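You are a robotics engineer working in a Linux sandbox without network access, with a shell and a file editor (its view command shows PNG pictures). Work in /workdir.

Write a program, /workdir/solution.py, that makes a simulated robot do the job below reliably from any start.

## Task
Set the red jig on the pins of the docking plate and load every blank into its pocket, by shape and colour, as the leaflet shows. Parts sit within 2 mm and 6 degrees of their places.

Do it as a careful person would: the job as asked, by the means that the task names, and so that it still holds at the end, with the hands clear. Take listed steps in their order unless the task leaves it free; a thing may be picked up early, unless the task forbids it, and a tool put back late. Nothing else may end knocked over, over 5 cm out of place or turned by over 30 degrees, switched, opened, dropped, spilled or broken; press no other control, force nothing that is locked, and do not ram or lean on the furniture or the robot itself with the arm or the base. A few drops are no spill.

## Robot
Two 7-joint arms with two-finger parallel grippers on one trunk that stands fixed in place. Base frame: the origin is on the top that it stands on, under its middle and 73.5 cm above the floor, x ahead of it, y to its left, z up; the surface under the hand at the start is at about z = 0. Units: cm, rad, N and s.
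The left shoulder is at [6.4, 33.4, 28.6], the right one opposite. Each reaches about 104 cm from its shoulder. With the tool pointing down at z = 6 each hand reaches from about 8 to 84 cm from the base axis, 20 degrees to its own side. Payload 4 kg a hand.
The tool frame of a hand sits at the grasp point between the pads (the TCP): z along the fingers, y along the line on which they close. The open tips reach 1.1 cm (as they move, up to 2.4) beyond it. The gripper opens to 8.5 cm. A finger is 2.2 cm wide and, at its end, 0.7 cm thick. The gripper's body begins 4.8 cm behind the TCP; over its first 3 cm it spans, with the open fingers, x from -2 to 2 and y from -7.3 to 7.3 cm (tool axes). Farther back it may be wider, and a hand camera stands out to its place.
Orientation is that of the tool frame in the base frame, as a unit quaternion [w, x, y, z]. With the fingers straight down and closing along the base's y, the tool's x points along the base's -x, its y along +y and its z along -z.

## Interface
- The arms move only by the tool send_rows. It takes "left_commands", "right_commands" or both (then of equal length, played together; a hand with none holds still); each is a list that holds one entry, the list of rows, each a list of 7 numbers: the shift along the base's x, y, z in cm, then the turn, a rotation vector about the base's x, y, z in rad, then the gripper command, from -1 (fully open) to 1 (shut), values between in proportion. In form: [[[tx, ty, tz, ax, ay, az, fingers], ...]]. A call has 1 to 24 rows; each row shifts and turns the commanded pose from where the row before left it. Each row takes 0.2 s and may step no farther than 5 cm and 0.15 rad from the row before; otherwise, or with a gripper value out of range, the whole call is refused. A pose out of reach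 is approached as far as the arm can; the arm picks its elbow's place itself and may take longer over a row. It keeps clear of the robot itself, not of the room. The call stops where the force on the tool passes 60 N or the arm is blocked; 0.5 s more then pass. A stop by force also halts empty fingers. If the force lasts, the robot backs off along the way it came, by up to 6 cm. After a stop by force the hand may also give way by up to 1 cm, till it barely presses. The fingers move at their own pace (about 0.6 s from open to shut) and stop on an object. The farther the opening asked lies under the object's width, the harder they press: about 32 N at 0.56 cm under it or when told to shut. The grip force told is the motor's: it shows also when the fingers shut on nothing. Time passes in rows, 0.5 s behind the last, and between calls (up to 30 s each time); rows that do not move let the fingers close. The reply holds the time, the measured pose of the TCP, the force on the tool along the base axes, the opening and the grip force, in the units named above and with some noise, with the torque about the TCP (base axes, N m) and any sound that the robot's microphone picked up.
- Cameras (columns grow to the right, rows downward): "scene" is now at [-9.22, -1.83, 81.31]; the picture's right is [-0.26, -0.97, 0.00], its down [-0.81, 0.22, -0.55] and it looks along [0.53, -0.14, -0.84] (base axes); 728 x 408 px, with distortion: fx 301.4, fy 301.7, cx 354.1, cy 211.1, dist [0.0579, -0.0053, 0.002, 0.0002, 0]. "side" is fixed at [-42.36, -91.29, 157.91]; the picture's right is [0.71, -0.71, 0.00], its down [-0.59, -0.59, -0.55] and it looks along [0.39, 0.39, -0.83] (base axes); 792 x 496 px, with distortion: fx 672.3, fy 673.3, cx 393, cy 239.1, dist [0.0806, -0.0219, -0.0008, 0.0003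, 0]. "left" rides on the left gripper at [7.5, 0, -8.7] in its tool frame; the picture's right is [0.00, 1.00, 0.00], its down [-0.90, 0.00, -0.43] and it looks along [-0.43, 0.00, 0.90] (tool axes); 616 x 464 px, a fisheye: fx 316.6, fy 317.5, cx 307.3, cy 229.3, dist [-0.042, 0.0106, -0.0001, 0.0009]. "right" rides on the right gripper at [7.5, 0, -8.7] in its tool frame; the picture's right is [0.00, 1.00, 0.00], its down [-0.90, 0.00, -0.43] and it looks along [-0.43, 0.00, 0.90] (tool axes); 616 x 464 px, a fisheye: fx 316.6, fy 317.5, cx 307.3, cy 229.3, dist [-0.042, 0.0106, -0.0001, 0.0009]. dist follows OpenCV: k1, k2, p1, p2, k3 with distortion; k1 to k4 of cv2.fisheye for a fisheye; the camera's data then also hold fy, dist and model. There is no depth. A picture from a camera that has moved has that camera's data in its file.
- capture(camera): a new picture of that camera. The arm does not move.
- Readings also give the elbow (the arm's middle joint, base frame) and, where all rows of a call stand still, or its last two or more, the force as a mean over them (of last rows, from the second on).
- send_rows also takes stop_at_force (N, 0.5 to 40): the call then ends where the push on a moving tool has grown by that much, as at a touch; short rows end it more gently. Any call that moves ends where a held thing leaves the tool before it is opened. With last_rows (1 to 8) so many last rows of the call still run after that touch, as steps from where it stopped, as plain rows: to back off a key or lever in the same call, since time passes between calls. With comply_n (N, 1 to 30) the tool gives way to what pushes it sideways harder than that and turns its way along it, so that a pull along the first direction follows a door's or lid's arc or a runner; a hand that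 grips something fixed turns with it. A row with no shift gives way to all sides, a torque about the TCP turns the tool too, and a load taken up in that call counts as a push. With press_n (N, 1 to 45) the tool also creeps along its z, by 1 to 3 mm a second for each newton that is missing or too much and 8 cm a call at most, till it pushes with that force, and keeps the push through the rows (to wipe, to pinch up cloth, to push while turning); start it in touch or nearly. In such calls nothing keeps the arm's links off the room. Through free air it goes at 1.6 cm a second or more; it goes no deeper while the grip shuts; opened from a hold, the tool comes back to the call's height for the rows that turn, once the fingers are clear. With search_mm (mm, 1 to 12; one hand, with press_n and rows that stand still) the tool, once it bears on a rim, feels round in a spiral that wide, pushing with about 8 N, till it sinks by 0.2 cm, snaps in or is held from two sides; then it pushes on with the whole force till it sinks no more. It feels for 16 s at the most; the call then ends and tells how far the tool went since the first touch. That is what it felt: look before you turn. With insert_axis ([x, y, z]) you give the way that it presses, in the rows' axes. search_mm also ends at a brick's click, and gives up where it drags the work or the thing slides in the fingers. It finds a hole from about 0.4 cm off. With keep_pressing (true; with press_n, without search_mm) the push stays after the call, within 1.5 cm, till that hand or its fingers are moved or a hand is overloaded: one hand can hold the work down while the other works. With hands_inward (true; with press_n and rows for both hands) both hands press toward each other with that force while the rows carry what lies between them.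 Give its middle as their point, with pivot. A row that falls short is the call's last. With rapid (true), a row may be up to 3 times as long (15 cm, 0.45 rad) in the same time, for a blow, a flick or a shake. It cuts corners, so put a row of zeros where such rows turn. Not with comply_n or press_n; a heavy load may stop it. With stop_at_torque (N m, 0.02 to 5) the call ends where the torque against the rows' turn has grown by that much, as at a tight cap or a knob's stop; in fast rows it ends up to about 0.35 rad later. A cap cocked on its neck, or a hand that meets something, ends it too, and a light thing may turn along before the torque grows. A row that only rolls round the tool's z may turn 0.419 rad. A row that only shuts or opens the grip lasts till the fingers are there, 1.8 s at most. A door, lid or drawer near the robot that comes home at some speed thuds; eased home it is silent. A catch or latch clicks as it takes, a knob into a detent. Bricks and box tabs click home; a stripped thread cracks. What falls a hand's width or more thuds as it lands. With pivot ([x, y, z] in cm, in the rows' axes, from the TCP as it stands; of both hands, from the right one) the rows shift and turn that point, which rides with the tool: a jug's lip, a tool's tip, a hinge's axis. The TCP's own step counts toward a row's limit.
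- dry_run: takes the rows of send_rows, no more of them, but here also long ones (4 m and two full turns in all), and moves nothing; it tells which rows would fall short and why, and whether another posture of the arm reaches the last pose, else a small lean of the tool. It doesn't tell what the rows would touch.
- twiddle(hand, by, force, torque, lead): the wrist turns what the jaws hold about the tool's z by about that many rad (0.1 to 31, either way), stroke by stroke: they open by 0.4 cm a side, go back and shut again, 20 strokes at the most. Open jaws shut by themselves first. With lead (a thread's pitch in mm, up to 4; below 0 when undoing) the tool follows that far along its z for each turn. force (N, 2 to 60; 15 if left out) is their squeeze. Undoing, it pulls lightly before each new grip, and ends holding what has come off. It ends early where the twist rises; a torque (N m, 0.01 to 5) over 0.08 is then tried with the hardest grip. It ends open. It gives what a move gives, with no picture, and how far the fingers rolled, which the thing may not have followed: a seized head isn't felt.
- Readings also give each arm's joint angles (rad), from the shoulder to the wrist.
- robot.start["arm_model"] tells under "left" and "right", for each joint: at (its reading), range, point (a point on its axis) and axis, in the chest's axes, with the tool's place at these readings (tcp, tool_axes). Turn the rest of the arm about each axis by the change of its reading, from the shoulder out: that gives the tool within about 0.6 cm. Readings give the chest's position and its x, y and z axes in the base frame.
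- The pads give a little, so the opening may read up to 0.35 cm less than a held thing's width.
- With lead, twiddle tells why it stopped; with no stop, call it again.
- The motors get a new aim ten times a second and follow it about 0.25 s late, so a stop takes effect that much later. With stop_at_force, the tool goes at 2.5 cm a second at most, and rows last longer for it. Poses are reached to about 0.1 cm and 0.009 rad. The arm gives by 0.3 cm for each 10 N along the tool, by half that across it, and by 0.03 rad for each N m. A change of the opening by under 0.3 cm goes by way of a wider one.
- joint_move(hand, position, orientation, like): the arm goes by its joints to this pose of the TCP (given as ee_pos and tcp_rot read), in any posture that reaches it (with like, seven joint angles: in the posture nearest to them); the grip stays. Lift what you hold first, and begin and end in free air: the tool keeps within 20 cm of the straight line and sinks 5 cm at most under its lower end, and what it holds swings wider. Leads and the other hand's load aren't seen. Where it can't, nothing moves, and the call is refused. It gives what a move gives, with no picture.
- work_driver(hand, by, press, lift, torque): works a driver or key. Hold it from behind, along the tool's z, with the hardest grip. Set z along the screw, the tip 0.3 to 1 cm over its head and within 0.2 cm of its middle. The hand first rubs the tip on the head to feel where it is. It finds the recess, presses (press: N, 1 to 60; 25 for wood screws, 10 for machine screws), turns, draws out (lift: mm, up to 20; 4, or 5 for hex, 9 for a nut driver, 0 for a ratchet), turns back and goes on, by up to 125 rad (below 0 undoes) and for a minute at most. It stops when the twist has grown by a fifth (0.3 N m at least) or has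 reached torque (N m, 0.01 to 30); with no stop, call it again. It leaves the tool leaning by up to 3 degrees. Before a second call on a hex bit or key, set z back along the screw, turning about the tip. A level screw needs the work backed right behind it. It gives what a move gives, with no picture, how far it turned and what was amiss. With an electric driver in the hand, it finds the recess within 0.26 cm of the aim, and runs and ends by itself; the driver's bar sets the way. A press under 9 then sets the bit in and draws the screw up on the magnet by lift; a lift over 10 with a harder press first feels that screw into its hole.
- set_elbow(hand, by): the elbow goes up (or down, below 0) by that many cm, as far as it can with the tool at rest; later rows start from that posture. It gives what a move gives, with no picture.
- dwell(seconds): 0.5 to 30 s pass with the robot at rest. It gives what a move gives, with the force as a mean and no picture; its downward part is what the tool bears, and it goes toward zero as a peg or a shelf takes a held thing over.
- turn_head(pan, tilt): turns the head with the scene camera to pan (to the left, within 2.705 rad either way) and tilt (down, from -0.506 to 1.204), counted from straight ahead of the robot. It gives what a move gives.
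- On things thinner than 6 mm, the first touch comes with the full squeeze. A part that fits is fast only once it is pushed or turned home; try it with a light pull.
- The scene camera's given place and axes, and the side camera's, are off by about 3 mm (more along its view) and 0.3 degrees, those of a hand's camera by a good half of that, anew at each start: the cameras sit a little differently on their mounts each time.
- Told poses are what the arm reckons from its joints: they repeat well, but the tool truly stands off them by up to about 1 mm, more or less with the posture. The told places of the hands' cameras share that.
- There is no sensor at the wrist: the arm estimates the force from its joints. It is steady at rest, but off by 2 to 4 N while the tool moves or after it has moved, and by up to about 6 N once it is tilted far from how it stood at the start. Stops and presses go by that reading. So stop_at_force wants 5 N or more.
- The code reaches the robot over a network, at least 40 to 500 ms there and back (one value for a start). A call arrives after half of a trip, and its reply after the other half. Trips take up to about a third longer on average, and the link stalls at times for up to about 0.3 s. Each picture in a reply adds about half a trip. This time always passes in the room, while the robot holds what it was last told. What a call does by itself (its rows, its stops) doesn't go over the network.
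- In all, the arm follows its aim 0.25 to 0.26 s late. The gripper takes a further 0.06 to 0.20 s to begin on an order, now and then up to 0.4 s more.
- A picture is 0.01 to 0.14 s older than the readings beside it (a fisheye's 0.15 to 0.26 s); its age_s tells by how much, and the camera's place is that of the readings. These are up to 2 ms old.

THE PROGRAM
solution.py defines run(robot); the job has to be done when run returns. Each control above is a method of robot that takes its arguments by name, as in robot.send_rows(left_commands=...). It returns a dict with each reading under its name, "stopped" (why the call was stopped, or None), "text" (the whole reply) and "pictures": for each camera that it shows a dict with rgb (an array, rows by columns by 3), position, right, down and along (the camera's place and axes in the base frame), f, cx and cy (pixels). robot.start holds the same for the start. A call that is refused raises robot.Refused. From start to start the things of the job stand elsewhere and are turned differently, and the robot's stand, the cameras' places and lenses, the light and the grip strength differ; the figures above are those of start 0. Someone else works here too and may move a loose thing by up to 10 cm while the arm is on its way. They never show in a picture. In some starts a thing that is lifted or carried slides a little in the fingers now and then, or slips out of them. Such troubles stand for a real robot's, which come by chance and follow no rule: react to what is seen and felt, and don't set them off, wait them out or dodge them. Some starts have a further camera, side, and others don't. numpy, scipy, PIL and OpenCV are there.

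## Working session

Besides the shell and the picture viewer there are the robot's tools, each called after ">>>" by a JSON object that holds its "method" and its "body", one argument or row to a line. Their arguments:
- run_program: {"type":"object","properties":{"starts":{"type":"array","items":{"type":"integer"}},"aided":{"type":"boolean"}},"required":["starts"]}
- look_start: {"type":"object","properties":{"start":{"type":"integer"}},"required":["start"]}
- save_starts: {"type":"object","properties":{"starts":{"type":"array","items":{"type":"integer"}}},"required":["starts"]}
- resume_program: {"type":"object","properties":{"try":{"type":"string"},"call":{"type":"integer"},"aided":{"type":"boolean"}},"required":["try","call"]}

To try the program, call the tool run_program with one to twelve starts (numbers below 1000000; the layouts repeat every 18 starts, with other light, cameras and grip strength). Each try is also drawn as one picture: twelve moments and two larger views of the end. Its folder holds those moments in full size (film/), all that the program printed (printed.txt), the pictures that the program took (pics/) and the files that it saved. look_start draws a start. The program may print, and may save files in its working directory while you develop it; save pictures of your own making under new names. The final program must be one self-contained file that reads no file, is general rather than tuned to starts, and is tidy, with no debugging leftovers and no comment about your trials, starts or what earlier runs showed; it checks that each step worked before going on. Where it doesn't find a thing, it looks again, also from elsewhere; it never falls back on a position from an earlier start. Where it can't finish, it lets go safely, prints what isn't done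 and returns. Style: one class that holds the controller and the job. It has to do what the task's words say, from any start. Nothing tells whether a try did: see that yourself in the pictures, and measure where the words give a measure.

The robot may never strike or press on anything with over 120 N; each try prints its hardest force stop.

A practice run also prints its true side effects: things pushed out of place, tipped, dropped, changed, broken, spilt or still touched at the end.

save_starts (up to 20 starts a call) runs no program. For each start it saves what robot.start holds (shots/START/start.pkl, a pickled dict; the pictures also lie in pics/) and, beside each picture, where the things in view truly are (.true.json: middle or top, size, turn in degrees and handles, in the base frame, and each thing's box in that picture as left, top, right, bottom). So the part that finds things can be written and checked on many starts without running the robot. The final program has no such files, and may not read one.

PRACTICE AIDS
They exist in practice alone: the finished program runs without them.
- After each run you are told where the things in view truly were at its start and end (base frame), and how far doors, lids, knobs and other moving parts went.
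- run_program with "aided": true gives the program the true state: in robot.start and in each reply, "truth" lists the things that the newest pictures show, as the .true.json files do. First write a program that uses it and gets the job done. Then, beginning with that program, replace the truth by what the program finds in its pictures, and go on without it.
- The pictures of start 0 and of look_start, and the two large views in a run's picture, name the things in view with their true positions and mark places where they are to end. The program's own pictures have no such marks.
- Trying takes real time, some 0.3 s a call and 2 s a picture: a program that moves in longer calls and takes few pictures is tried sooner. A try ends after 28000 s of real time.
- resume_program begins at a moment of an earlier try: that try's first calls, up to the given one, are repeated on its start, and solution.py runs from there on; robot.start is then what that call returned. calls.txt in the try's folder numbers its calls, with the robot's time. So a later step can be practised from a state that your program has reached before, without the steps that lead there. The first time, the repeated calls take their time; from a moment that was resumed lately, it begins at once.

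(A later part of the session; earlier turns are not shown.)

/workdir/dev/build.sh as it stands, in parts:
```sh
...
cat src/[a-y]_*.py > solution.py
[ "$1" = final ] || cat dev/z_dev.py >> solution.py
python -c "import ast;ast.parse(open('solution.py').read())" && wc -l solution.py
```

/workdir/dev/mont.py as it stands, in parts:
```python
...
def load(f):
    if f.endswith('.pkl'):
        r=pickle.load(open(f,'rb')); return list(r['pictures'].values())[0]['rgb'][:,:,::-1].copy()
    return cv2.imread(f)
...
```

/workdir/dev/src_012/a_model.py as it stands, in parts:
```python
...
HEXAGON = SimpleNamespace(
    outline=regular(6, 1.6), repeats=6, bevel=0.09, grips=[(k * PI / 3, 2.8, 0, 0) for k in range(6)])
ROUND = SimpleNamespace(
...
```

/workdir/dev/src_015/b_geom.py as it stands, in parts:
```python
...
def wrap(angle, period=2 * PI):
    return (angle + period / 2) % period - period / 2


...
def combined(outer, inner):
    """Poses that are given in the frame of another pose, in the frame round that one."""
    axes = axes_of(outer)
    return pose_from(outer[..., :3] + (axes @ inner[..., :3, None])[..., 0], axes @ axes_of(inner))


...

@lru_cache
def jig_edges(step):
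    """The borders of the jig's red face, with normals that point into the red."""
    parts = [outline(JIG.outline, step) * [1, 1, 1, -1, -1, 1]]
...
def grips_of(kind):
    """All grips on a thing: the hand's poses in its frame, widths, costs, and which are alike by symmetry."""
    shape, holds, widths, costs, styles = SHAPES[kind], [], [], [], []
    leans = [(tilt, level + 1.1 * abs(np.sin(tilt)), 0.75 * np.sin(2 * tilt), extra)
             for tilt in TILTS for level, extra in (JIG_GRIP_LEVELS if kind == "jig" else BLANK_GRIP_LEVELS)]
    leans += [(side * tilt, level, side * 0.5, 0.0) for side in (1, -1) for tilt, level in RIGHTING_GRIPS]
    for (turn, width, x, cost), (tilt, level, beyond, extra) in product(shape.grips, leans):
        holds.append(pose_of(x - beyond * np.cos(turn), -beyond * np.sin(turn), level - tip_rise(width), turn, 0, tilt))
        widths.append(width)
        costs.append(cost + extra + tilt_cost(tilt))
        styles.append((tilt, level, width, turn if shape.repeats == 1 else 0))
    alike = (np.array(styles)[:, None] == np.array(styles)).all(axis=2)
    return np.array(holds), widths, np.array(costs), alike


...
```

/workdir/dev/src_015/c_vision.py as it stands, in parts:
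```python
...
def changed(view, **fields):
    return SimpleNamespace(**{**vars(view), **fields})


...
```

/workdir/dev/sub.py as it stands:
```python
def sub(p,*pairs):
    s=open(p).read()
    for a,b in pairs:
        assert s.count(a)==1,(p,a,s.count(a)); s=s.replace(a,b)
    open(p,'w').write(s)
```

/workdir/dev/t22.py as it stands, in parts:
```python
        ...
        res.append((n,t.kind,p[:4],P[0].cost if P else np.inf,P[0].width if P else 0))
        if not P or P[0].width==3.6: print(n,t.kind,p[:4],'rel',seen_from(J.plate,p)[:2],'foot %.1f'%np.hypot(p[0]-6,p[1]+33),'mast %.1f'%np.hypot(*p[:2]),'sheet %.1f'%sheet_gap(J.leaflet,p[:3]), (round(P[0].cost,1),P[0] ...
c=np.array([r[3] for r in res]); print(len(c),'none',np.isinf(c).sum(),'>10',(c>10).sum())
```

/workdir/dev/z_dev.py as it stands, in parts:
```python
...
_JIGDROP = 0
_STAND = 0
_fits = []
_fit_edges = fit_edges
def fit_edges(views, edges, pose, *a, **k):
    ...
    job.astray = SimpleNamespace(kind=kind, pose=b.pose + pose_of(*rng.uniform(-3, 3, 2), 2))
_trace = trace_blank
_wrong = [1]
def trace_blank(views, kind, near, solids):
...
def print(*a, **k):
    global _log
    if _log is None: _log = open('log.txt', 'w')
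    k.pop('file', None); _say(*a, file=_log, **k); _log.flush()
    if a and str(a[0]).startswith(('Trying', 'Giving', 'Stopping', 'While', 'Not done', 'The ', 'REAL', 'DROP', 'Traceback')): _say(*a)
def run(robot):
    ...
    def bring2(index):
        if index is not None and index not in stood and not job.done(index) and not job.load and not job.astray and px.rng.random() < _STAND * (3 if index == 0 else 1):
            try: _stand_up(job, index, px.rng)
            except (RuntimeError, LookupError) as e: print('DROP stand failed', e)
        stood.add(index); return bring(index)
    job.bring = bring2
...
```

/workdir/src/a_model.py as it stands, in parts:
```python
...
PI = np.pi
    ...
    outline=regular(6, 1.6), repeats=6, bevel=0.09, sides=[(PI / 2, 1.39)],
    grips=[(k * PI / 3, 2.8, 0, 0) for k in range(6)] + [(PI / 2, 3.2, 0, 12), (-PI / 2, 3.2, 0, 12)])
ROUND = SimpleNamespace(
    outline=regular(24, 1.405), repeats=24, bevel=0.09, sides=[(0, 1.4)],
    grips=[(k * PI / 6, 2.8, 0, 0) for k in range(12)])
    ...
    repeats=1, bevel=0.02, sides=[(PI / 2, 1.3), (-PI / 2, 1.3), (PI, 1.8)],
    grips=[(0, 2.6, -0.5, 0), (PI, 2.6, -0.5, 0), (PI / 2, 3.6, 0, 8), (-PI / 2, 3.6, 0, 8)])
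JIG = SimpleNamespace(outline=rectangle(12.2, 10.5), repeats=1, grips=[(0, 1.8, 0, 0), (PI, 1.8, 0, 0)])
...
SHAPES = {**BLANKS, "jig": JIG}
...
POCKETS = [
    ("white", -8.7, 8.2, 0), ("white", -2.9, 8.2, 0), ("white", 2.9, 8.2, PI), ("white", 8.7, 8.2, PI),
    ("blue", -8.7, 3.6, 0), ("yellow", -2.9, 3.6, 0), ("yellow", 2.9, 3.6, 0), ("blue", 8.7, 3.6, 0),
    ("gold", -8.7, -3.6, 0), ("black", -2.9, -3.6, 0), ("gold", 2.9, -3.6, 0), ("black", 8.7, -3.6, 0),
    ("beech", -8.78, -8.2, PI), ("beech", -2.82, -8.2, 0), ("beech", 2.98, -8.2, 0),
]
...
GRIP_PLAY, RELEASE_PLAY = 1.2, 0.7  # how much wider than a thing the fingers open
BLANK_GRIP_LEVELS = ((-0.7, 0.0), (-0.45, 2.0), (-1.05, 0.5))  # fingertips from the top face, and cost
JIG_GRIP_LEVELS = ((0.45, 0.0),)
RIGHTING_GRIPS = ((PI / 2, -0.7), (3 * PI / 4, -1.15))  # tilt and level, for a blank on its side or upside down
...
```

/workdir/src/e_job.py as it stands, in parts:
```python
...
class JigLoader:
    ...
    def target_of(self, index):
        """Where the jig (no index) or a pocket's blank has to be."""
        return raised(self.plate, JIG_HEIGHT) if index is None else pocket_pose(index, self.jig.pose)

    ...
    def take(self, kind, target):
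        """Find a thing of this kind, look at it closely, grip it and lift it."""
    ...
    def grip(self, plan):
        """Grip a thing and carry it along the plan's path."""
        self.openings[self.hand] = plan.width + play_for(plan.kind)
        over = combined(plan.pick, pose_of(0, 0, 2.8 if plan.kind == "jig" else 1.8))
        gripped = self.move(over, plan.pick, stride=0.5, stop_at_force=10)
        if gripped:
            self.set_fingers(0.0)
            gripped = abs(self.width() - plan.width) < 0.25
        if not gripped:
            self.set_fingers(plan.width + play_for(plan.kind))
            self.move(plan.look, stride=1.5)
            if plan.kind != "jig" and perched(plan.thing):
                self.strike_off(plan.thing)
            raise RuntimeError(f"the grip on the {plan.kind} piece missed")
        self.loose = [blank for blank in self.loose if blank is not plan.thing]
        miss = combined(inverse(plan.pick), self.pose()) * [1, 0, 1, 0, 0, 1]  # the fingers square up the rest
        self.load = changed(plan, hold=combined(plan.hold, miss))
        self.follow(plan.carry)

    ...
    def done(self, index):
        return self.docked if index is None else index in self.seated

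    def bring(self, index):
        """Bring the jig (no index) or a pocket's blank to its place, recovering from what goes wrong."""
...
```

```bash
cd /workdir && python - <<'E'
import sys; sys.path.insert(0,'dev')
from sub import sub
sub('src/a_model.py',
("""    grips=[(k * PI / 3, 2.8, 0, 0) for k in range(6)] + [(PI / 2, 3.2, 0, 12), (-PI / 2, 3.2, 0, 12)])""",
 """    grips=[(k * PI / 3, 2.8, 0, 0) for k in range(6)])"""),
("""    grips=[(0, 2.6, -0.5, 0), (PI, 2.6, -0.5, 0), (PI / 2, 3.6, 0, 8), (-PI / 2, 3.6, 0, 8)])""",
 """    grips=[(0, 2.6, -0.5, 0), (PI, 2.6, -0.5, 0)])"""),
("""BLANK_GRIP_LEVELS = ((-0.7, 0.0), (-0.45, 2.0), (-1.05, 0.5))  # fingertips from the top face, and cost
""","""DEEP = -1.05  # fingertips from a blank's top face: the firmest grip, too deep to seat it by
BLANK_GRIP_LEVELS = ((-0.7, 0.0), (-0.45, 2.0), (DEEP, 0.5))  # level and cost
"""))
sub('src/b_geom.py',
("""@lru_cache
def grips_of(kind):
""","""def makeshift_grips(shape):
    \"\"\"Grips across a blank's corners; they serve only to get it out of a tight spot.\"\"\"
    for turn in np.arange(12) * PI / 6:
        if all(abs(wrap(turn - grip[0])) > 0.1 for grip in shape.grips):
            width = round(2 * np.abs(shape.outline @ [-np.sin(turn), np.cos(turn)]).max(), 1)
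            yield turn, width, 0, 3 * width


@lru_cache
def grips_of(kind):
"""),
("""    shape, holds, widths, costs, styles = SHAPES[kind], [], [], [], []
    leans = [(tilt, level + 1.1 * abs(np.sin(tilt)), 0.75 * np.sin(2 * tilt), extra)
             for tilt in TILTS for level, extra in (JIG_GRIP_LEVELS if kind == "jig" else BLANK_GRIP_LEVELS)]
    leans += [(side * tilt, level, side * 0.5, 0.0) for side in (1, -1) for tilt, level in RIGHTING_GRIPS]
    for (turn, width, x, cost), (tilt, level, beyond, extra) in product(shape.grips, leans):
""","""    def leans(levels, short=0.0):
        return [(tilt, level + 1.1 * abs(np.sin(tilt)), (0.75 - short) * np.sin(2 * tilt), extra)
                for tilt in TILTS for level, extra in levels if not short or abs(tilt) > 0.5]

    shape, holds, widths, costs, styles = SHAPES[kind], [], [], [], []
    grips = list(product(shape.grips, leans(JIG_GRIP_LEVELS if kind == "jig" else BLANK_GRIP_LEVELS)))
    if kind != "jig":
        awkward = leans([(DEEP, 6.0)], short=0.6)
        awkward += [(side * tilt, level, side * 0.5, 0.0) for side in (1, -1) for tilt, level in RIGHTING_GRIPS]
        grips += [*product(shape.grips, awkward), *product(makeshift_grips(shape), awkward + leans([(DEEP, 0.5)]))]
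    for (turn, width, x, cost), (tilt, level, beyond, extra) in grips:
"""))
sub('src/e_job.py',
("""            gripped = abs(self.width() - plan.width) < 0.25
""","""            gripped = self.width() > 2.3 if plan.place is None else abs(self.width() - plan.width) < 0.25
"""),
("""        self.load = changed(plan, hold=combined(plan.hold, miss))""",
 """        self.load = changed(plan, hold=combined(plan.hold, miss), width=round(self.width(), 1))"""))
s=open('dev/t22.py').read().replace("P[0].width==3.6","P[0].width not in (2.6,2.8,3.8)").replace("P[0].place is not None)","P[0].width,P[0].place is not None)")
open('dev/t22.py','w').write(s)
E
export OMP_NUM_THREADS=1 OPENBLAS_NUM_THREADS=1; (python dev/t22.py 0 100 > dev/a.out &  python dev/t17.py > dev/b.out; wait); sed 's/np.float64//g' dev/a.out; cut -c1-200 dev/b.out | tail -30
```

```text
2 beech [ 10.45 -26.57   1.4    2.49] rel [ 32.42 -25.27] foot 7.8 mast 28.6 sheet 42.2 ((25.2), 'right', array([ 1.03, -0.78]), (3.6), False)
3 beech [ 12.11 -28.17   1.4   -3.86] rel [ 33.81 -24.92] foot 7.8 mast 30.7 sheet 45.0 ((25.2), 'right', array([ 1.03, -0.78]), (3.6), False)
4 beech [53.6  -2.36  1.4  -1.65] rel [13.85 17.69] foot 56.6 mast 53.7 sheet 2.1 ((19.5), 'right', array([0.26, 0.  ]), (3.6), False)
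4 beech [ 12.71 -34.95   1.4   -0.81] rel [ 46.18 -23.41] foot 7.0 mast 37.2 sheet 43.2 ((26.6), 'right', array([ 0.97, -0.78]), (4.1), False)
4 beech [ 12.35 -28.36   1.4    2.  ] rel [ 39.59 -23.73] foot 7.9 mast 30.9 sheet 43.5 ((25.1), 'right', array([ 1.03, -0.78]), (3.6), False)
5 beech [ 14.43 -39.78   1.4    1.38] rel [ 45.9  -22.21] foot 10.8 mast 42.3 sheet 37.9 ((24.5), 'right', array([ 0.81, -0.52]), (3.6), False)
5 beech [ 11.48 -35.74   1.4   -2.4 ] rel [ 41.85 -25.16] foot 6.1 mast 37.5 sheet 40.9 ((29.8), 'right', array([ 0.93, -0.78]), (4.4), False)
8 beech [ 11.18 -37.16   1.4    0.39] rel [ 48.25 -24.88] foot 6.6 mast 38.8 sheet 45.3 ((27.7), 'right', array([ 0.93, -0.78]), (4.4), False)
8 beech [ 15.3  -42.94   1.4   -0.64] rel [ 54.04 -20.77] foot 13.6 mast 45.6 sheet 41.2 ((25.2), 'right', array([ 0.74, -0.52]), (4.1), False)
8 beech [ 11.32 -38.12   1.4    0.13] rel [ 49.21 -24.74] foot 7.4 mast 39.8 sheet 45.1 ((26.8), 'right', array([ 0.97, -0.78]), (4.1), False)
9 white [  4.08 -39.72   1.4    0.51] rel [ 15.56 -23.03] foot 7.0 mast 39.9 sheet 39.0 ((28.6), 'right', array([ 0.89, -0.78]), (4.6), False)
10 beech [ 15.46 -46.06   1.4   -4.06] rel [ 52.4  -21.06] foot 16.1 mast 48.6 sheet 40.9 ((24.4), 'right', array([ 0.57, -0.35]), (4.1), False)
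11 beech [ 12.32 -43.95   1.4   -3.99] rel [ 54.51 -19.08] foot 12.6 mast 45.6 sheet 38.1 ((25.7), 'right', array([ 0.74, -0.52]), (4.1), False)
11 beech [ 10.02 -42.97   1.4   -1.32] rel [ 53.54 -21.39] foot 10.7 mast 44.1 sheet 37.3 ((26.7), 'right', array([ 1.03, -0.78]), (3.6), False)
11 beech [ 13.23 -46.55   1.4   -1.18] rel [ 57.11 -18.16] foot 15.4 mast 48.4 sheet 40.7 ((25.5), 'right', array([ 1.03, -0.78]), (3.6), False)
11 beech [ 11.86 -38.18   1.4   -4.31] rel [ 48.74 -19.56] foot 7.8 mast 40.0 sheet 33.2 ((26.7), 'right', array([ 0.97, -0.78]), (4.1), False)
12 beech [  5.68 -25.22   1.4    2.67] rel [ 36.44 -24.76] foot 7.8 mast 25.8 sheet 39.1 ((26.8), 'right', array([ 1.03, -0.78]), (3.6), False)
13 blue [51.27 -9.18  1.4   0.42] rel [15.01 15.83] foot 51.2 mast 52.1 sheet 2.2 ((19.3), 'right', array([0.3, 0. ]), (3.2), False)
16 blue [55.22  2.44  1.4  -0.5 ] rel [ 4.43 18.54] foot 60.6 mast 55.3 sheet 2.0 ((19.2), 'right', array([0.3, 0. ]), (3.2), False)
1800 none 0 >10 59
white -1.6 3 lowest 0.00 4 [(np.float64(18.2), 'r', 3.8, False, np.float64(0.0), array([-0.81,  1.57])), (np.float64(23.9), 'r', 3.8, False, np.float64(0.0), array([-0.81, -1.57]))]
white -1.6 4.5 lowest -0.00 6 [(np.float64(20.6), 'r', 3.8, False, np.float64(0.0), array([-0.81,  1.57])), (np.float64(23.4), 'r', 3.8, False, np.float64(0.0), array([-0.81, -1.57]))]
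white 0 0 lowest -0.00 24 [(np.float64(14.1), 'r', 2.6, False, np.float64(45.0), array([0.07, 0.78])), (np.float64(14.6), 'r', 2.6, False, np.float64(45.0), array([-0.28,  0.78]))]
white 0 1.5 lowest 0.00 8 [(np.float64(16.2), 'r', 2.6, False, np.float64(nan), array([-0.7 ,  1.57])), (np.float64(17.6), 'r', 2.6, False, np.float64(45.0), array([-0.28,  0.78]))]
white 0 3 lowest 0.00 8 [(np.float64(15.7), 'r', 2.6, False, np.float64(0.0), array([-0.7 ,  1.57])), (np.float64(21.4), 'r', 2.6, False, np.float64(0.0), array([-0.7 , -1.57]))]
white 0 4.5 lowest -0.00 17 [(np.float64(15.1), 'l', 2.6, True, np.float64(45.0), array([0.07, 0.78])), (np.float64(15.9), 'l', 2.6, True, np.float64(45.0), array([0.32, 0.78]))]
white 3.1 0 lowest -0.00 28 [(np.float64(9.0), 'r', 2.6, True, np.float64(45.0), array([0.07, 0.78])), (np.float64(9.7), 'r', 2.6, True, np.float64(45.0), array([0.32, 0.78]))]
white 3.1 1.5 lowest 0.00 8 [(np.float64(16.2), 'r', 2.6, False, np.float64(nan), array([-0.7 ,  1.57])), (np.float64(17.6), 'r', 2.6, False, np.float64(45.0), array([-0.28,  0.78]))]
white 3.1 3 lowest -0.00 8 [(np.float64(15.7), 'r', 2.6, False, np.float64(0.0), array([-0.7 ,  1.57])), (np.float64(21.4), 'r', 2.6, False, np.float64(0.0), array([-0.7 , -1.57]))]
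white 3.1 4.5 lowest -0.00 17 [(np.float64(14.7), 'l', 2.6, True, np.float64(45.0), array([0.07, 0.78])), (np.float64(15.4), 'l', 2.6, True, np.float64(45.0), array([0.32, 0.78]))]
yellow 1.6 0 lowest 0.00 4 [(np.float64(26.7), 'r', np.float64(3.2), False, np.float64(0.0), array([-0.75,  1.57])), (np.float64(30.5), 'r', np.float64(3.2), False, np.float64(0.0), array([-0.75, -1.5
yellow 1.6 1.5 lowest 0.00 6 [(np.float64(25.8), 'r', np.float64(3.2), False, np.float64(nan), array([-0.75,  1.57])), (np.float64(31.6), 'r', np.float64(3.2), False, np.float64(0.0), array([-0.75, -1
yellow 1.6 3 lowest 0.00 4 [(np.float64(25.8), 'r', np.float64(3.2), False, np.float64(0.0), array([-0.75,  1.57])), (np.float64(31.5), 'r', np.float64(3.2), False, np.float64(0.0), array([-0.75, -1.5
yellow 1.6 4.5 lowest 0.00 6 [(np.float64(28.2), 'r', np.float64(3.2), False, np.float64(0.0), array([-0.75,  1.57])), (np.float64(31.0), 'r', np.float64(3.2), False, np.float64(0.0), array([-0.75, -1
gold 0 0 lowest -0.01 8 [(np.float64(17.6), 'r', 2.8, False, np.float64(0.0), array([-0.72,  1.57])), (np.float64(20.1), 'r', 2.8, False, np.float64(45.0), array([-0.29,  0.78]))]
gold 0 1.5 lowest -0.01 6 [(np.float64(16.2), 'r', 2.8, False, np.float64(nan), array([-0.72,  1.57])), (np.float64(22.0), 'r', 2.8, False, np.float64(0.0), array([-0.72, -1.57]))]
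gold 0 3 lowest -0.01 4 [(np.float64(16.6), 'r', 2.8, False, np.float64(0.0), array([-0.72,  1.57])), (np.float64(22.3), 'r', 2.8, False, np.float64(0.0), array([-0.72, -1.57]))]
gold 0 4.5 lowest -0.01 6 [(np.float64(18.4), 'r', 2.8, False, np.float64(0.0), array([-0.72,  1.57])), (np.float64(21.1), 'r', 2.8, False, np.float64(0.0), array([-0.72, -1.57]))]
beech 1.6 0 lowest 0.00 4 [(np.float64(29.0), 'r', np.float64(3.6), False, np.float64(0.0), array([-0.79,  1.57])), (np.float64(32.8), 'r', np.float64(3.6), False, np.float64(0.0), array([-0.79, -1.57
beech 1.6 1.5 lowest 0.00 6 [(np.float64(27.0), 'r', np.float64(3.6), False, np.float64(nan), array([-0.79,  1.57])), (np.float64(32.8), 'r', np.float64(3.6), False, np.float64(0.0), array([-0.79, -1.
beech 1.6 3 lowest -0.00 4 [(np.float64(28.1), 'r', np.float64(3.6), False, np.float64(0.0), array([-0.79,  1.57])), (np.float64(33.8), 'r', np.float64(3.6), False, np.float64(0.0), array([-0.79, -1.5
beech 1.6 4.5 lowest -0.00 6 [(np.float64(29.8), 'r', np.float64(3.6), False, np.float64(0.0), array([-0.79,  1.57])), (np.float64(32.5), 'r', np.float64(3.6), False, np.float64(0.0), array([-0.79, -1
beech -1.6 0 lowest 0.00 4 [(np.float64(29.0), 'r', np.float64(3.6), False, np.float64(0.0), array([-0.79,  1.57])), (np.float64(32.8), 'r', np.float64(3.6), False, np.float64(0.0), array([-0.79, -1.5
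beech -1.6 1.5 lowest 0.00 6 [(np.float64(27.0), 'r', np.float64(3.6), False, np.float64(nan), array([-0.79,  1.57])), (np.float64(32.8), 'r', np.float64(3.6), False, np.float64(0.0), array([-0.79, -1
beech -1.6 3 lowest 0.00 4 [(np.float64(28.1), 'r', np.float64(3.6), False, np.float64(0.0), array([-0.79,  1.57])), (np.float64(33.8), 'r', np.float64(3.6), False, np.float64(0.0), array([-0.79, -1.5
beech -1.6 4.5 lowest 0.00 6 [(np.float64(29.8), 'r', np.float64(3.6), False, np.float64(0.0), array([-0.79,  1.57])), (np.float64(32.5), 'r', np.float64(3.6), False, np.float64(0.0), array([-0.79, -1
beech 3.1 0 lowest -0.00 8 [(np.float64(18.3), 'r', 2.6, False, np.float64(0.0), array([-0.7 ,  1.57])), (np.float64(20.1), 'r', 2.6, False, np.float64(45.0), array([-0.28,  0.78]))]
beech 3.1 1.5 lowest 0.00 4 [(np.float64(16.2), 'r', 2.6, False, np.float64(nan), array([-0.7 ,  1.57])), (np.float64(22.0), 'r', 2.6, False, np.float64(0.0), array([-0.7 , -1.57]))]
beech 3.1 3 lowest -0.00 4 [(np.float64(17.6), 'r', 2.6, False, np.float64(0.0), array([-0.7 ,  1.57])), (np.float64(23.2), 'r', 2.6, False, np.float64(0.0), array([-0.7 , -1.57]))]
beech 3.1 4.5 lowest -0.00 6 [(np.float64(18.3), 'r', 2.6, False, np.float64(0.0), array([-0.7 ,  1.57])), (np.float64(21.1), 'r', 2.6, False, np.float64(0.0), array([-0.7 , -1.57]))]core:931: UserWarning: Gimbal lock detected. Setting third angle to zero since it is not possible to uniquely determine all angles.
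core:932: UserWarning: Gimbal lock detected. Setting third angle to zero since it is not possible to uniquely determine all angles.
/workdir/dev/t17.py:12: RuntimeWarning: invalid value encountered in arccos
  print(kind,round(way,1),yaw,'lowest %.2f'%body_of(kind,t.pose)[:,2].min(),len(P),[(round(q.cost,1),q.hand[0],q.width,q.place is not None,np.round(np.degrees(np.arccos(axes_of(q.pick)[2,2]))),np.round(q.hold[[2,5]],2)) for q in P[:2]])
```

```bash
cd /workdir && python - <<'E'
import sys; sys.path.insert(0,'dev')
from sub import sub
sub('src/b_geom.py',("width = round(2 * np.abs(shape.outline @ [-np.sin(turn), np.cos(turn)]).max(), 1)","width = round(2 * float(np.abs(shape.outline @ [-np.sin(turn), np.cos(turn)]).max()), 1)"))
sub('dev/z_dev.py',("_STAND = 0\n","_STAND = 0\n_SKEW = 0.5\n"),
("_trace = trace_blank\n","""def _skew(job, index, rng):
    global grips_of
    kind = POCKETS[index][0]; orig = grips_of; target = job.target_of(index)
    holds, widths, costs, alike = orig(kind)
    odd = np.array([w not in (2.6, 2.8, 3.8) for w in widths]) if SHAPES[kind] is not ROUND else np.hypot(holds[:, 0], holds[:, 1]) < 0.2
    w = rng.choice(sorted({x for x, o in zip(widths, odd) if o})); tilt = rng.choice([-0.78, -0.52] if SHAPES[kind] is ROUND else [-0.78, -0.52, 0.0])
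    grips_of = lambda k: (holds, widths, costs + 100 * ~(odd & (np.array(widths) == w)) + 50 * (np.abs(holds[:, 5] - tilt) > 0.01) - 8 * (np.hypot(holds[:, 0], holds[:, 1]) < 0.2) * (rng.random() < 0), alike)
    try: job.take(kind, target)
    finally: grips_of = orig
    print('DROP skew', kind, w, tilt, job.load.width, job.load.hold)
_trace = trace_blank
"""),
("        stood.add(index); return bring(index)","""        if index is not None and index not in stood and not job.done(index) and not job.load and not job.astray and px.rng.random() < _SKEW * (2 if index > 11 else 1):
            try: _skew(job, index, px.rng)
            except (RuntimeError, LookupError) as e: print('DROP skew failed', POCKETS[index][0], e)
        stood.add(index); return bring(index)"""))
E
dev/build.sh; export OMP_NUM_THREADS=1 OPENBLAS_NUM_THREADS=1; (python dev/mock.py 0 0 0 1 2 3 4 5 6 7 8 > dev/m1.log & python dev/mock.py 0 0 9 10 11 12 13 14 15 16 17 > dev/m2.log; wait); cat dev/m1.log dev/m2.log | grep -v "docked and" | cut -c1-260
```

```text
1633 solution.py
== 0 seed 0 seated 15 cpu 12 sim 362 calls 185 caps 61 surveys 2 jigL:/-1 whi:/-2 whi:-0.17/-0 whi:-0.52/10 whi:/-2 blu:/-2 yel:/-2 yel:-0.52/5 blu:/-2 gol:/-2 bla:/-2 gol:-0.17/-1 bla:-0.35/3 bee:/-2 bee:-0.17/-1 bee:-0.17/1
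== 1 seed 0 seated 15 cpu 15 sim 330 calls 175 caps 60 surveys 1 jigL:/-0 whi:/-2 whi:/-2 whi:/-2 whi:/-2 blu:/-2 yel:/-2 yel:-0.17/-1 blu:/-1 gol:/-2 bla:/-2 gol:/-2 bla:-0.17/-1 bee:/-2 bee:/-2 bee:-0.17/1
== 2 seed 0 seated 15 cpu 19 sim 370 calls 199 caps 64 surveys 1 jigL:-0.17/0 whi:/-2 whi:/-2 whi:/-2 whi:/-1 blu:/-2 yel:/-2 yel:-0.35/1 blu:/-1 gol:/-2 bla:/-2 gol:/-2 bla:-0.17/0 bee:/-2 bee:-0.17/-1 bee*:-0.78/12 bee:0.17/1
== 3 seed 0 seated 15 cpu 20 sim 363 calls 194 caps 64 surveys 1 jigL:/-1 whi:/-2 whi:/-2 whi:/-2 whi:/-0 blu:/-2 yel:/-2 yel:-0.17/-0 blu:/-2 gol:/-2 bla:-0.17/0 gol:/-1 bla:-0.35/1 bee:/-1 bee:/-2 bee*:-0.78/12 bee:-0.35/0
== 4 seed 0 seated 15 cpu 17 sim 355 calls 183 caps 60 surveys 1 jigL:/-0 whi:/-1 whi:/-1 whi:/-1 whi:/-0 blu:/-2 yel:/-2 yel:/-2 blu:/-2 gol:/-2 bla:/-2 gol:/-2 bla:/-1 bee:-0.17/-1 bee:-0.35/2 bee:-0.52/5
== 5 seed 0 seated 15 cpu 17 sim 358 calls 183 caps 60 surveys 1 jigL:/-0 whi:/-2 whi:/-2 whi:/-2 whi:/-2 blu:/-2 yel:/-0 yel:-0.17/-1 blu:/-2 gol:/-2 bla:/-1 gol:/-1 bla:-0.35/1 bee:/-2 bee:/-2 bee:-0.52/6
== 6 seed 0 seated 15 cpu 14 sim 340 calls 177 caps 60 surveys 1 jigL:/-2 whi:/-2 whi:/-1 whi:/-2 whi:/-2 blu:/-2 yel:/-2 yel:/-1 blu:/-2 gol:/-2 bla:-0.17/-0 gol:-0.17/0 bla:-0.35/3 bee:-0.17/-1 bee:/-1 bee:-0.35/1
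== 7 seed 0 seated 15 cpu 13 sim 354 calls 182 caps 60 surveys 1 jigL:/-2 whi:/-2 whi:/-2 whi:/-1 whi:/2 blu:/-2 yel:/-2 yel:/-1 blu:/-2 gol:/-2 bla:/-1 gol:/-1 bla:-0.35/2 bee:/-2 bee:-0.35/-1 bee:-0.17/-1
== 8 seed 0 seated 15 cpu 16 sim 376 calls 199 caps 65 surveys 2 jigL:/-2 whi:/-2 whi:/-2 whi:/-2 whi:/-2 blu:/-2 yel:/-2 yel:-0.35/1 blu:/-2 gol:/-2 bla:/-2 gol:/-1 bla:-0.17/0 bee:/-2 bee:/-2 bee*:-0.78/23 bee:-0.35/0
== 9 seed 0 seated 15 cpu 14 sim 415 calls 209 caps 64 surveys 1 jigL:/-2 whi:/-2 whi:/-2 whi:/-2 whi*:-0.52/13 whi:-0.35/1 blu:/-2 yel:-0.17/1 yel:/-1 blu:-0.17/-2 gol:-0.17/-1 bla:-0.17/0 golL:0.78/9 bla:-0.35/-0 bee:-0.17/-0 bee:-0.35/-0 beeL:0.52/5
== 10 seed 0 seated 15 cpu 16 sim 347 calls 182 caps 60 surveys 1 jigL:/-2 whi:/-2 whi:/-2 whi:/-2 whi:/-1 blu:/-2 yel:/-1 yel:-0.35/1 blu:/-2 gol:/-2 bla:/-1 gol:-0.17/-1 bla:-0.35/2 bee:0.17/-1 bee:/-2 beeL:0.35/4
== 11 seed 0 seated 15 cpu 14 sim 348 calls 180 caps 60 surveys 1 jigL:/-1 whi:/-2 whi:/-2 whi:-0.17/1 whi:0.35/3 blu:/-2 yel:/-1 yel:-0.17/-0 blu:/-2 gol:/-2 bla:-0.35/2 gol:/-2 bla:-0.52/4 bee:/-2 bee:/-2 bee:-0.52/3
== 12 seed 0 seated 15 cpu 17 sim 375 calls 189 caps 60 surveys 1 jigL:-0.17/-0 whi:/-2 whi:/-2 whi:/-1 whi:-0.17/-0 blu:/-2 yel:-0.35/1 yel:-0.35/1 blu:/-2 gol:/-2 bla:-0.35/1 gol:/-2 blaL:/3 bee:/-2 bee:-0.17/-0 bee:-0.52/6
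== 13 seed 0 seated 15 cpu 18 sim 339 calls 176 caps 60 surveys 1 jigL:-0.17/-0 whi:/-2 whi:/-2 whi:/-2 whi:/-1 blu:/-2 yel:/-2 yel:/-2 blu:/-2 gol:/-2 bla:-0.17/-1 gol:-0.17/0 bla:-0.35/3 bee:/-2 bee:/-2 bee:-0.52/5
== 14 seed 0 seated 15 cpu 17 sim 351 calls 179 caps 60 surveys 1 jigL:/-2 whi:/-2 whi:/-2 whi:/-1 whi:-0.35/1 blu:/-2 yel:/-2 yel:/-2 blu:/-2 gol:/-2 bla:-0.35/1 gol:/-1 bla:-0.52/6 bee:/-2 bee:/-2 bee:-0.35/-1
== 15 seed 0 seated 15 cpu 14 sim 336 calls 179 caps 61 surveys 2 jigL:/-1 whi:/-2 whi:/-2 whi:/-2 whi:-0.35/2 blu:/-2 yel:/-2 yel:-0.35/0 blu:/-2 gol:-0.17/1 bla:/-1 gol:-0.35/1 bla:-0.35/2 bee:/-2 bee:/-2 bee:-0.17/-2
== 16 seed 0 seated 15 cpu 14 sim 344 calls 178 caps 60 surveys 1 jigL:/-0 whi:/-2 whi:/-2 whi:/-2 whi:-0.35/6 blu:/-2 yel:/-1 yel:-0.17/-1 blu:/-1 gol:/-2 bla:/-2 gol:/-2 bla:-0.17/1 bee:0.17/-2 bee:/-1 bee:-0.35/-1
== 17 seed 0 seated 15 cpu 14 sim 357 calls 184 caps 60 surveys 1 jigL:-0.17/-0 whi:/-2 whi:/-2 whi:/-2 whi:/-1 blu:/-2 yel:/-2 yel:-0.35/1 blu:/-2 gol:/-2 bla:-0.35/2 gol:/-2 blaL:-0.35/7 bee:-0.17/-1 bee:/-2 bee:/-2
```

>>> {"method": "run_program", "body": {
  "starts": [2006,2008,8,5],
  "aided": true
}}

```text
start 2006: the program ran to its end; ended at 1058 s after 578 calls; force stops 0; side effects: none; picture: runs/016_start2006/film.png
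truly, at the start (base frame, cm): red jig middle [40.1, 47.0, 1.7], turned -88.0 degrees; white name blank middle [34.5, -25.1, 0.7], turned -45.0 degrees; white name blank middle [28.2, -13.8, 0.7], turned 42.0 degrees; white name blank middle [50.7, -16.5, 0.7], turned 120.0 degrees; white name blank middle [45.5, -26.7, 0.7], turned -8.0 degrees; blue hexagon blank middle [51.1, 3.4, 0.7], turned 23.0 degrees; yellow hexagon blank middle [37.4, -33.9, 0.7], turned -135.0 degrees; yellow hexagon blank middle [21.5, -20.9, 0.7], turned 36.0 degrees; blue hexagon blank middle [44.4, -20.6, 0.7], turned -112.0 degrees; gold round blank middle [28.7, -20.4, 0.7], turned -71.0 degrees; black round blank middle [14.9, -14.0, 0.7], turned 88.0 degrees; gold round blank middle [27.3, -8.0, 0.7], turned -87.0 degrees; black round blank middle [34.5, -17.2, 0.7], turned 168.0 degrees; beech shield blank middle [34.0, -7.8, 0.7], turned 20.0 degrees; beech shield blank middle [14.7, -37.4, 0.7], turned -92.0 degrees; beech shield blank middle [40.8, -9.4, 0.7], turned -67.0 degrees
truly, at the end (base frame, cm): red jig middle [36.0, 11.0, 2.5], turned -90.0 degrees; white name blank middle [44.2, 13.9, 1.9], turned -90.0 degrees; white name blank middle [44.2, 8.1, 1.9], turned 90.0 degrees; white name blank middle [44.3, 2.3, 1.9], turned 90.0 degrees; white name blank middle [44.3, 19.7, 1.9], turned -90.0 degrees; blue hexagon blank middle [39.6, 2.3, 1.9], turned 151.0 degrees; yellow hexagon blank middle [39.6, 13.9, 1.9], turned -29.0 degrees; yellow hexagon blank middle [39.6, 8.1, 1.9], turned 90.0 degrees; blue hexagon blank middle [39.6, 19.7, 1.9], turned -30.0 degrees; gold round blank middle [32.4, 8.1, 1.9], turned -42.0 degrees; black round blank middle [32.5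, 2.3, 1.9], turned 28.0 degrees; gold round blank middle [32.4, 19.7, 1.9], turned -84.0 degrees; black round blank middle [32.4, 13.9, 1.9], turned -132.0 degrees; beech shield blank middle [27.9, 13.8, 1.9], turned -90.0 degrees; beech shield blank middle [27.9, 8.0, 1.9], turned -90.0 degrees; beech shield blank middle [27.9, 19.8, 1.9], turned 90.0 degrees
DROP skew white 4.2 0.0 2.6 [ 0.04 -0.   -0.68  3.14  0.    0.  ]
DROP skew white 4.6 -0.78 2.6 [ 0.81  0.    0.1  -0.    0.   -0.78]
DROP skew blue 3.2 0.0 2.8 [-0.01 -0.02 -0.76  1.05  0.   -0.  ]
DROP skew yellow 3.2 0.0 2.8 [ 0.03  0.06 -0.76 -2.09  0.    0.  ]
DROP skew blue 3.2 -0.78 2.8 [-0.38 -0.65 -0.03 -2.09  0.   -0.78]
DROP skew gold 2.8 -0.52 2.8 [ 0.01 -0.02 -0.69 -1.05  0.    0.  ]
DROP skew gold 2.8 -0.52 2.8 [ 0.    0.02 -0.68  1.57  0.    0.  ]
DROP skew beech 4.1 -0.78 2.6 [ 0.15  0.    0.08 -0.    0.   -0.78]
DROP skew beech 3.6 0.0 2.6 [-0.48 -0.   -0.75  3.14  0.   -0.  ]
DROP skew beech 4.1 -0.78 3.6 [-0.   -0.81 -0.35 -1.57  0.   -0.78]
The jig is docked and loaded.
REAL 1418 s, calls 578, cpu 122, mem 202 MB

start 2008: the program ran to its end; ended at 1111 s after 590 calls; force stops 0; side effects: none; picture: runs/016_start2008/film.png
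truly, at the start (base frame, cm): red jig middle [36.8, 45.4, 1.7], turned -55.0 degrees; white name blank middle [52.0, -30.0, 0.7], turned -176.0 degrees; white name blank middle [25.6, -15.4, 0.7], turned 153.0 degrees; white name blank middle [48.3, -19.9, 0.7], turned -35.0 degrees; white name blank middle [38.9, -33.1, 0.7], turned -89.0 degrees; blue hexagon blank middle [48.2, -11.7, 0.7], turned 68.0 degrees; yellow hexagon blank middle [31.7, -40.2, 0.7], turned -1.0 degrees; yellow hexagon blank middle [14.1, -17.3, 0.7], turned 141.0 degrees; blue hexagon blank middle [44.7, -31.2, 0.7], turned 164.0 degrees; gold round blank middle [26.7, -21.1, 0.7], turned -178.0 degrees; black round blank middle [21.6, -31.4, 0.7], turned -106.0 degrees; gold round blank middle [33.8, -10.4, 0.7], turned 72.0 degrees; black round blank middle [31.5, -30.8, 0.7], turned -60.0 degrees; beech shield blank middle [37.6, -18.8, 0.7], turned -140.0 degrees; beech shield blank middle [16.0, -36.4, 0.7], turned -135.0 degrees; beech shield blank middle [42.9, -9.9, 0.7], turned -9.0 degrees
truly, at the end (base frame, cm): red jig middle [36.0, 6.0, 2.5], turned -90.0 degrees; white name blank middle [44.3, 8.9, 1.9], turned -90.0 degrees; white name blank middle [44.2, -2.7, 1.9], turned 90.0 degrees; white name blank middle [44.2, 14.7, 1.9], turned -90.0 degrees; white name blank middle [44.2, 3.1, 1.9], turned 90.0 degrees; blue hexagon blank middle [39.6, -2.7, 1.9], turned 89.0 degrees; yellow hexagon blank middle [39.6, 8.9, 1.9], turned -30.0 degrees; yellow hexagon blank middle [39.6, 3.1, 1.9], turned -91.0 degrees; blue hexagon blank middle [39.7, 14.7, 1.9], turned -150.0 degrees; gold round blank middle [32.5, 3.1, 1.9], turned -180.0 degrees; black round blank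 middle [32.4, -2.7, 1.9], turned -136.0 degrees; gold round blank middle [32.4, 14.7, 1.9], turned 42.0 degrees; black round blank middle [32.5, 8.9, 1.9], turned 0.0 degrees; beech shield blank middle [27.8, 14.8, 1.9], turned 90.0 degrees; beech shield blank middle [27.8, 3.0, 1.9], turned -91.0 degrees; beech shield blank middle [27.8, 8.7, 1.9], turned -90.0 degrees
DROP skew white 4.2 -0.78 2.6 [-0.77  0.    0.01  3.14  0.   -0.78]
Trying again: the grip on the white piece missed.
Trying again: the grip on the white piece missed.
Trying again: the grip on the white piece missed.
Trying again: the grip on the white piece missed.
Trying again: the grip on the white piece missed.
Trying again: the grip on the white piece missed.
Trying again: the grip on the white piece missed.
Trying again: the grip on the white piece missed.
Trying again: the grip on the white piece missed.
DROP skew white 4.2 -0.78 2.6 [ 0.75  0.    0.08 -0.    0.   -0.78]
DROP skew yellow 3.2 -0.52 2.8 [ 0.37  0.64 -0.17  1.05  0.   -0.52]
DROP skew gold 2.8 -0.78 2.8 [-0.   -0.02 -0.72  1.57  0.   -0.  ]
DROP skew failed beech the beech piece slipped out of the fingers
DROP skew beech 3.6 -0.52 2.6 [ 0.21  0.    0.14 -0.    0.   -0.53]
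DROP skew failed beech the beech piece slipped out of the fingers
The jig is docked and loaded.
REAL 1377 s, calls 590, cpu 195, mem 185 MB

start 8: the program ran to its end; ended at 928 s after 553 calls; force stops 0; side effects: none; picture: runs/016_start8/film.png
truly, at the start (base frame, cm): red jig middle [40.1, 47.0, 1.7], turned -88.0 degrees; white name blank middle [34.5, -25.1, 0.7], turned -45.0 degrees; white name blank middle [28.2, -13.8, 0.7], turned 42.0 degrees; white name blank middle [50.7, -16.5, 0.7], turned 120.0 degrees; white name blank middle [45.5, -26.7, 0.7], turned -8.0 degrees; blue hexagon blank middle [51.1, 3.4, 0.7], turned 23.0 degrees; yellow hexagon blank middle [37.4, -33.9, 0.7], turned -135.0 degrees; yellow hexagon blank middle [21.5, -20.9, 0.7], turned 36.0 degrees; blue hexagon blank middle [44.4, -20.6, 0.7], turned -112.0 degrees; gold round blank middle [28.7, -20.4, 0.7], turned -71.0 degrees; black round blank middle [14.9, -14.0, 0.7], turned 88.0 degrees; gold round blank middle [27.3, -8.0, 0.7], turned -87.0 degrees; black round blank middle [34.5, -17.2, 0.7], turned 168.0 degrees; beech shield blank middle [34.0, -7.8, 0.7], turned 20.0 degrees; beech shield blank middle [14.7, -37.4, 0.7], turned -92.0 degrees; beech shield blank middle [40.8, -9.4, 0.7], turned -67.0 degrees
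truly, at the end (base frame, cm): red jig middle [36.0, 11.0, 2.5], turned -90.0 degrees; white name blank middle [44.2, 13.9, 1.9], turned -90.0 degrees; white name blank middle [44.1, 2.3, 1.9], turned 90.0 degrees; white name blank middle [44.1, 8.1, 1.9], turned 90.0 degrees; white name blank middle [44.2, 19.8, 1.9], turned -90.0 degrees; blue hexagon blank middle [39.6, 19.7, 1.9], turned 90.0 degrees; yellow hexagon blank middle [39.6, 13.9, 1.9], turned -30.0 degrees; yellow hexagon blank middle [39.6, 8.1, 1.9], turned 150.0 degrees; blue hexagon blank middle [39.6, 2.3, 1.9], turned -30.0 degrees; gold round blank middle [32.4, 8.1, 1.9], turned -41.0 degrees; black round blank middle [32.4, 2.3, 1.9], turned 27.0 degrees; gold round blank middle [32.4, 19.7, 1.9], turned -87.0 degrees; black round blank middle [32.4, 13.9, 1.9], turned -134.0 degrees; beech shield blank middle [27.8, 19.8, 1.9], turned 90.0 degrees; beech shield blank middle [27.8, 8.1, 1.9], turned -90.0 degrees; beech shield blank middle [27.8, 13.8, 1.9], turned -90.0 degrees
Trying again: the white piece slipped out of the fingers.
DROP skew white 4.6 0.0 2.6 [ 0.03  0.   -0.64 -0.    0.   -0.  ]
DROP skew white 4.6 -0.52 2.6 [-0.7   0.   -0.16  3.14  0.   -0.52]
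DROP skew blue 3.2 -0.78 2.8 [ 0.39  0.67  0.07  1.05  0.   -0.78]
DROP skew yellow 3.2 -0.52 2.8 [ 0.35  0.6  -0.13  1.05 -0.   -0.52]
DROP skew gold 2.8 -0.52 2.8 [-0.   -0.02 -0.67 -1.57  0.   -0.  ]
DROP skew black 2.8 -0.78 2.8 [-0.   -0.02 -0.72  1.57  0.    0.  ]
DROP skew gold 2.8 -0.78 2.8 [-0.   -0.01 -0.66 -1.57  0.   -0.  ]
DROP skew beech 4.1 0.0 2.6 [-0.42 -0.   -0.77  3.14  0.    0.  ]
DROP skew beech 4.4 0.0 2.6 [-0.52  0.   -0.69 -0.    0.   -0.  ]
DROP skew beech 4.4 0.0 3.7 [-0.37 -0.64 -0.65 -2.09  0.   -0.52]
The jig is docked and loaded.
REAL 1170 s, calls 553, cpu 120, mem 200 MB

start 5: the program ran to its end; ended at 1029 s after 496 calls; force stops 0; side effects: none; picture: runs/016_start5/film.png
truly, at the start (base frame, cm): red jig middle [32.7, 38.6, 1.7], turned 130.0 degrees; white name blank middle [37.4, -37.7, 0.7], turned -11.0 degrees; white name blank middle [35.5, -15.1, 0.7], turned -178.0 degrees; white name blank middle [59.9, -17.9, 0.7], turned -104.0 degrees; white name blank middle [29.5, -17.0, 0.7], turned -99.0 degrees; blue hexagon blank middle [48.6, -19.6, 0.7], turned 116.0 degrees; yellow hexagon blank middle [30.8, -35.7, 0.7], turned -150.0 degrees; yellow hexagon blank middle [15.7, -10.8, 0.7], turned -127.0 degrees; blue hexagon blank middle [42.6, -28.3, 0.7], turned 39.0 degrees; gold round blank middle [21.7, -10.5, 0.7], turned -98.0 degrees; black round blank middle [23.8, -31.9, 0.7], turned 23.0 degrees; gold round blank middle [31.8, -9.8, 0.7], turned -101.0 degrees; black round blank middle [30.3, -24.2, 0.7], turned 139.0 degrees; beech shield blank middle [42.5, -21.9, 0.7], turned -121.0 degrees; beech shield blank middle [16.2, -33.7, 0.7], turned 0.0 degrees; beech shield blank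 middle [44.9, -13.6, 0.7], turned -75.0 degrees
truly, at the end (base frame, cm): red jig middle [36.0, 6.0, 2.5], turned -90.0 degrees; white name blank middle [44.2, 8.9, 1.9], turned -91.0 degrees; white name blank middle [44.3, 14.7, 1.9], turned -90.0 degrees; white name blank middle [44.2, -2.7, 1.9], turned 90.0 degrees; white name blank middle [44.2, 3.0, 1.9], turned 90.0 degrees; blue hexagon blank middle [39.6, -2.7, 1.9], turned 30.0 degrees; yellow hexagon blank middle [39.6, 8.9, 1.9], turned -150.0 degrees; yellow hexagon blank middle [39.6, 3.1, 1.9], turned -90.0 degrees; blue hexagon blank middle [39.6, 14.6, 1.9], turned 90.0 degrees; gold round blank middle [32.4, 14.7, 1.9], turned -98.0 degrees; black round blank middle [32.4, -2.7, 1.9], turned 52.0 degrees; gold round blank middle [32.4, 3.1, 1.9], turned -11.0 degrees; black round blank middle [32.4, 8.9, 1.9], turned 169.0 degrees; beech shield blank middle [27.9, 14.7, 1.9], turned 90.0 degrees; beech shield blank middle [27.8, 3.0, 1.9], turned -90.0 degrees; beech shield blank middle [27.8, 8.8, 1.9], turned -90.0 degrees
DROP skew white 4.6 0.0 2.6 [-0.03  0.   -0.69 -0.    0.    0.  ]
DROP skew white 4.6 -0.78 2.6 [-0.68  0.   -0.04  3.14  0.   -0.78]
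Trying again: the grip on the white piece missed.
DROP skew blue 3.2 -0.52 2.8 [ 0.32 -0.56 -0.24 -1.05  0.   -0.52]
DROP skew gold 2.8 -0.78 2.8 [ 0.01 -0.01 -0.72 -1.05  0.   -0.  ]
DROP skew black 2.8 -0.78 2.8 [ 0.    0.02 -0.73  1.57  0.    0.  ]
DROP skew black 2.8 -0.52 2.8 [ 0.04  0.07 -0.58 -2.09  0.    0.  ]
DROP skew beech 4.1 -0.78 2.6 [ 0.29  0.    0.06 -0.    0.   -0.78]
DROP skew beech 4.1 0.0 2.6 [-0.56  0.   -0.66 -0.    0.   -0.  ]
DROP skew beech 3.6 -0.78 2.6 [-1.21  0.    0.11  3.14  0.   -0.78]
The jig is docked and loaded.
REAL 1191 s, calls 496, cpu 109, mem 210 MB
```

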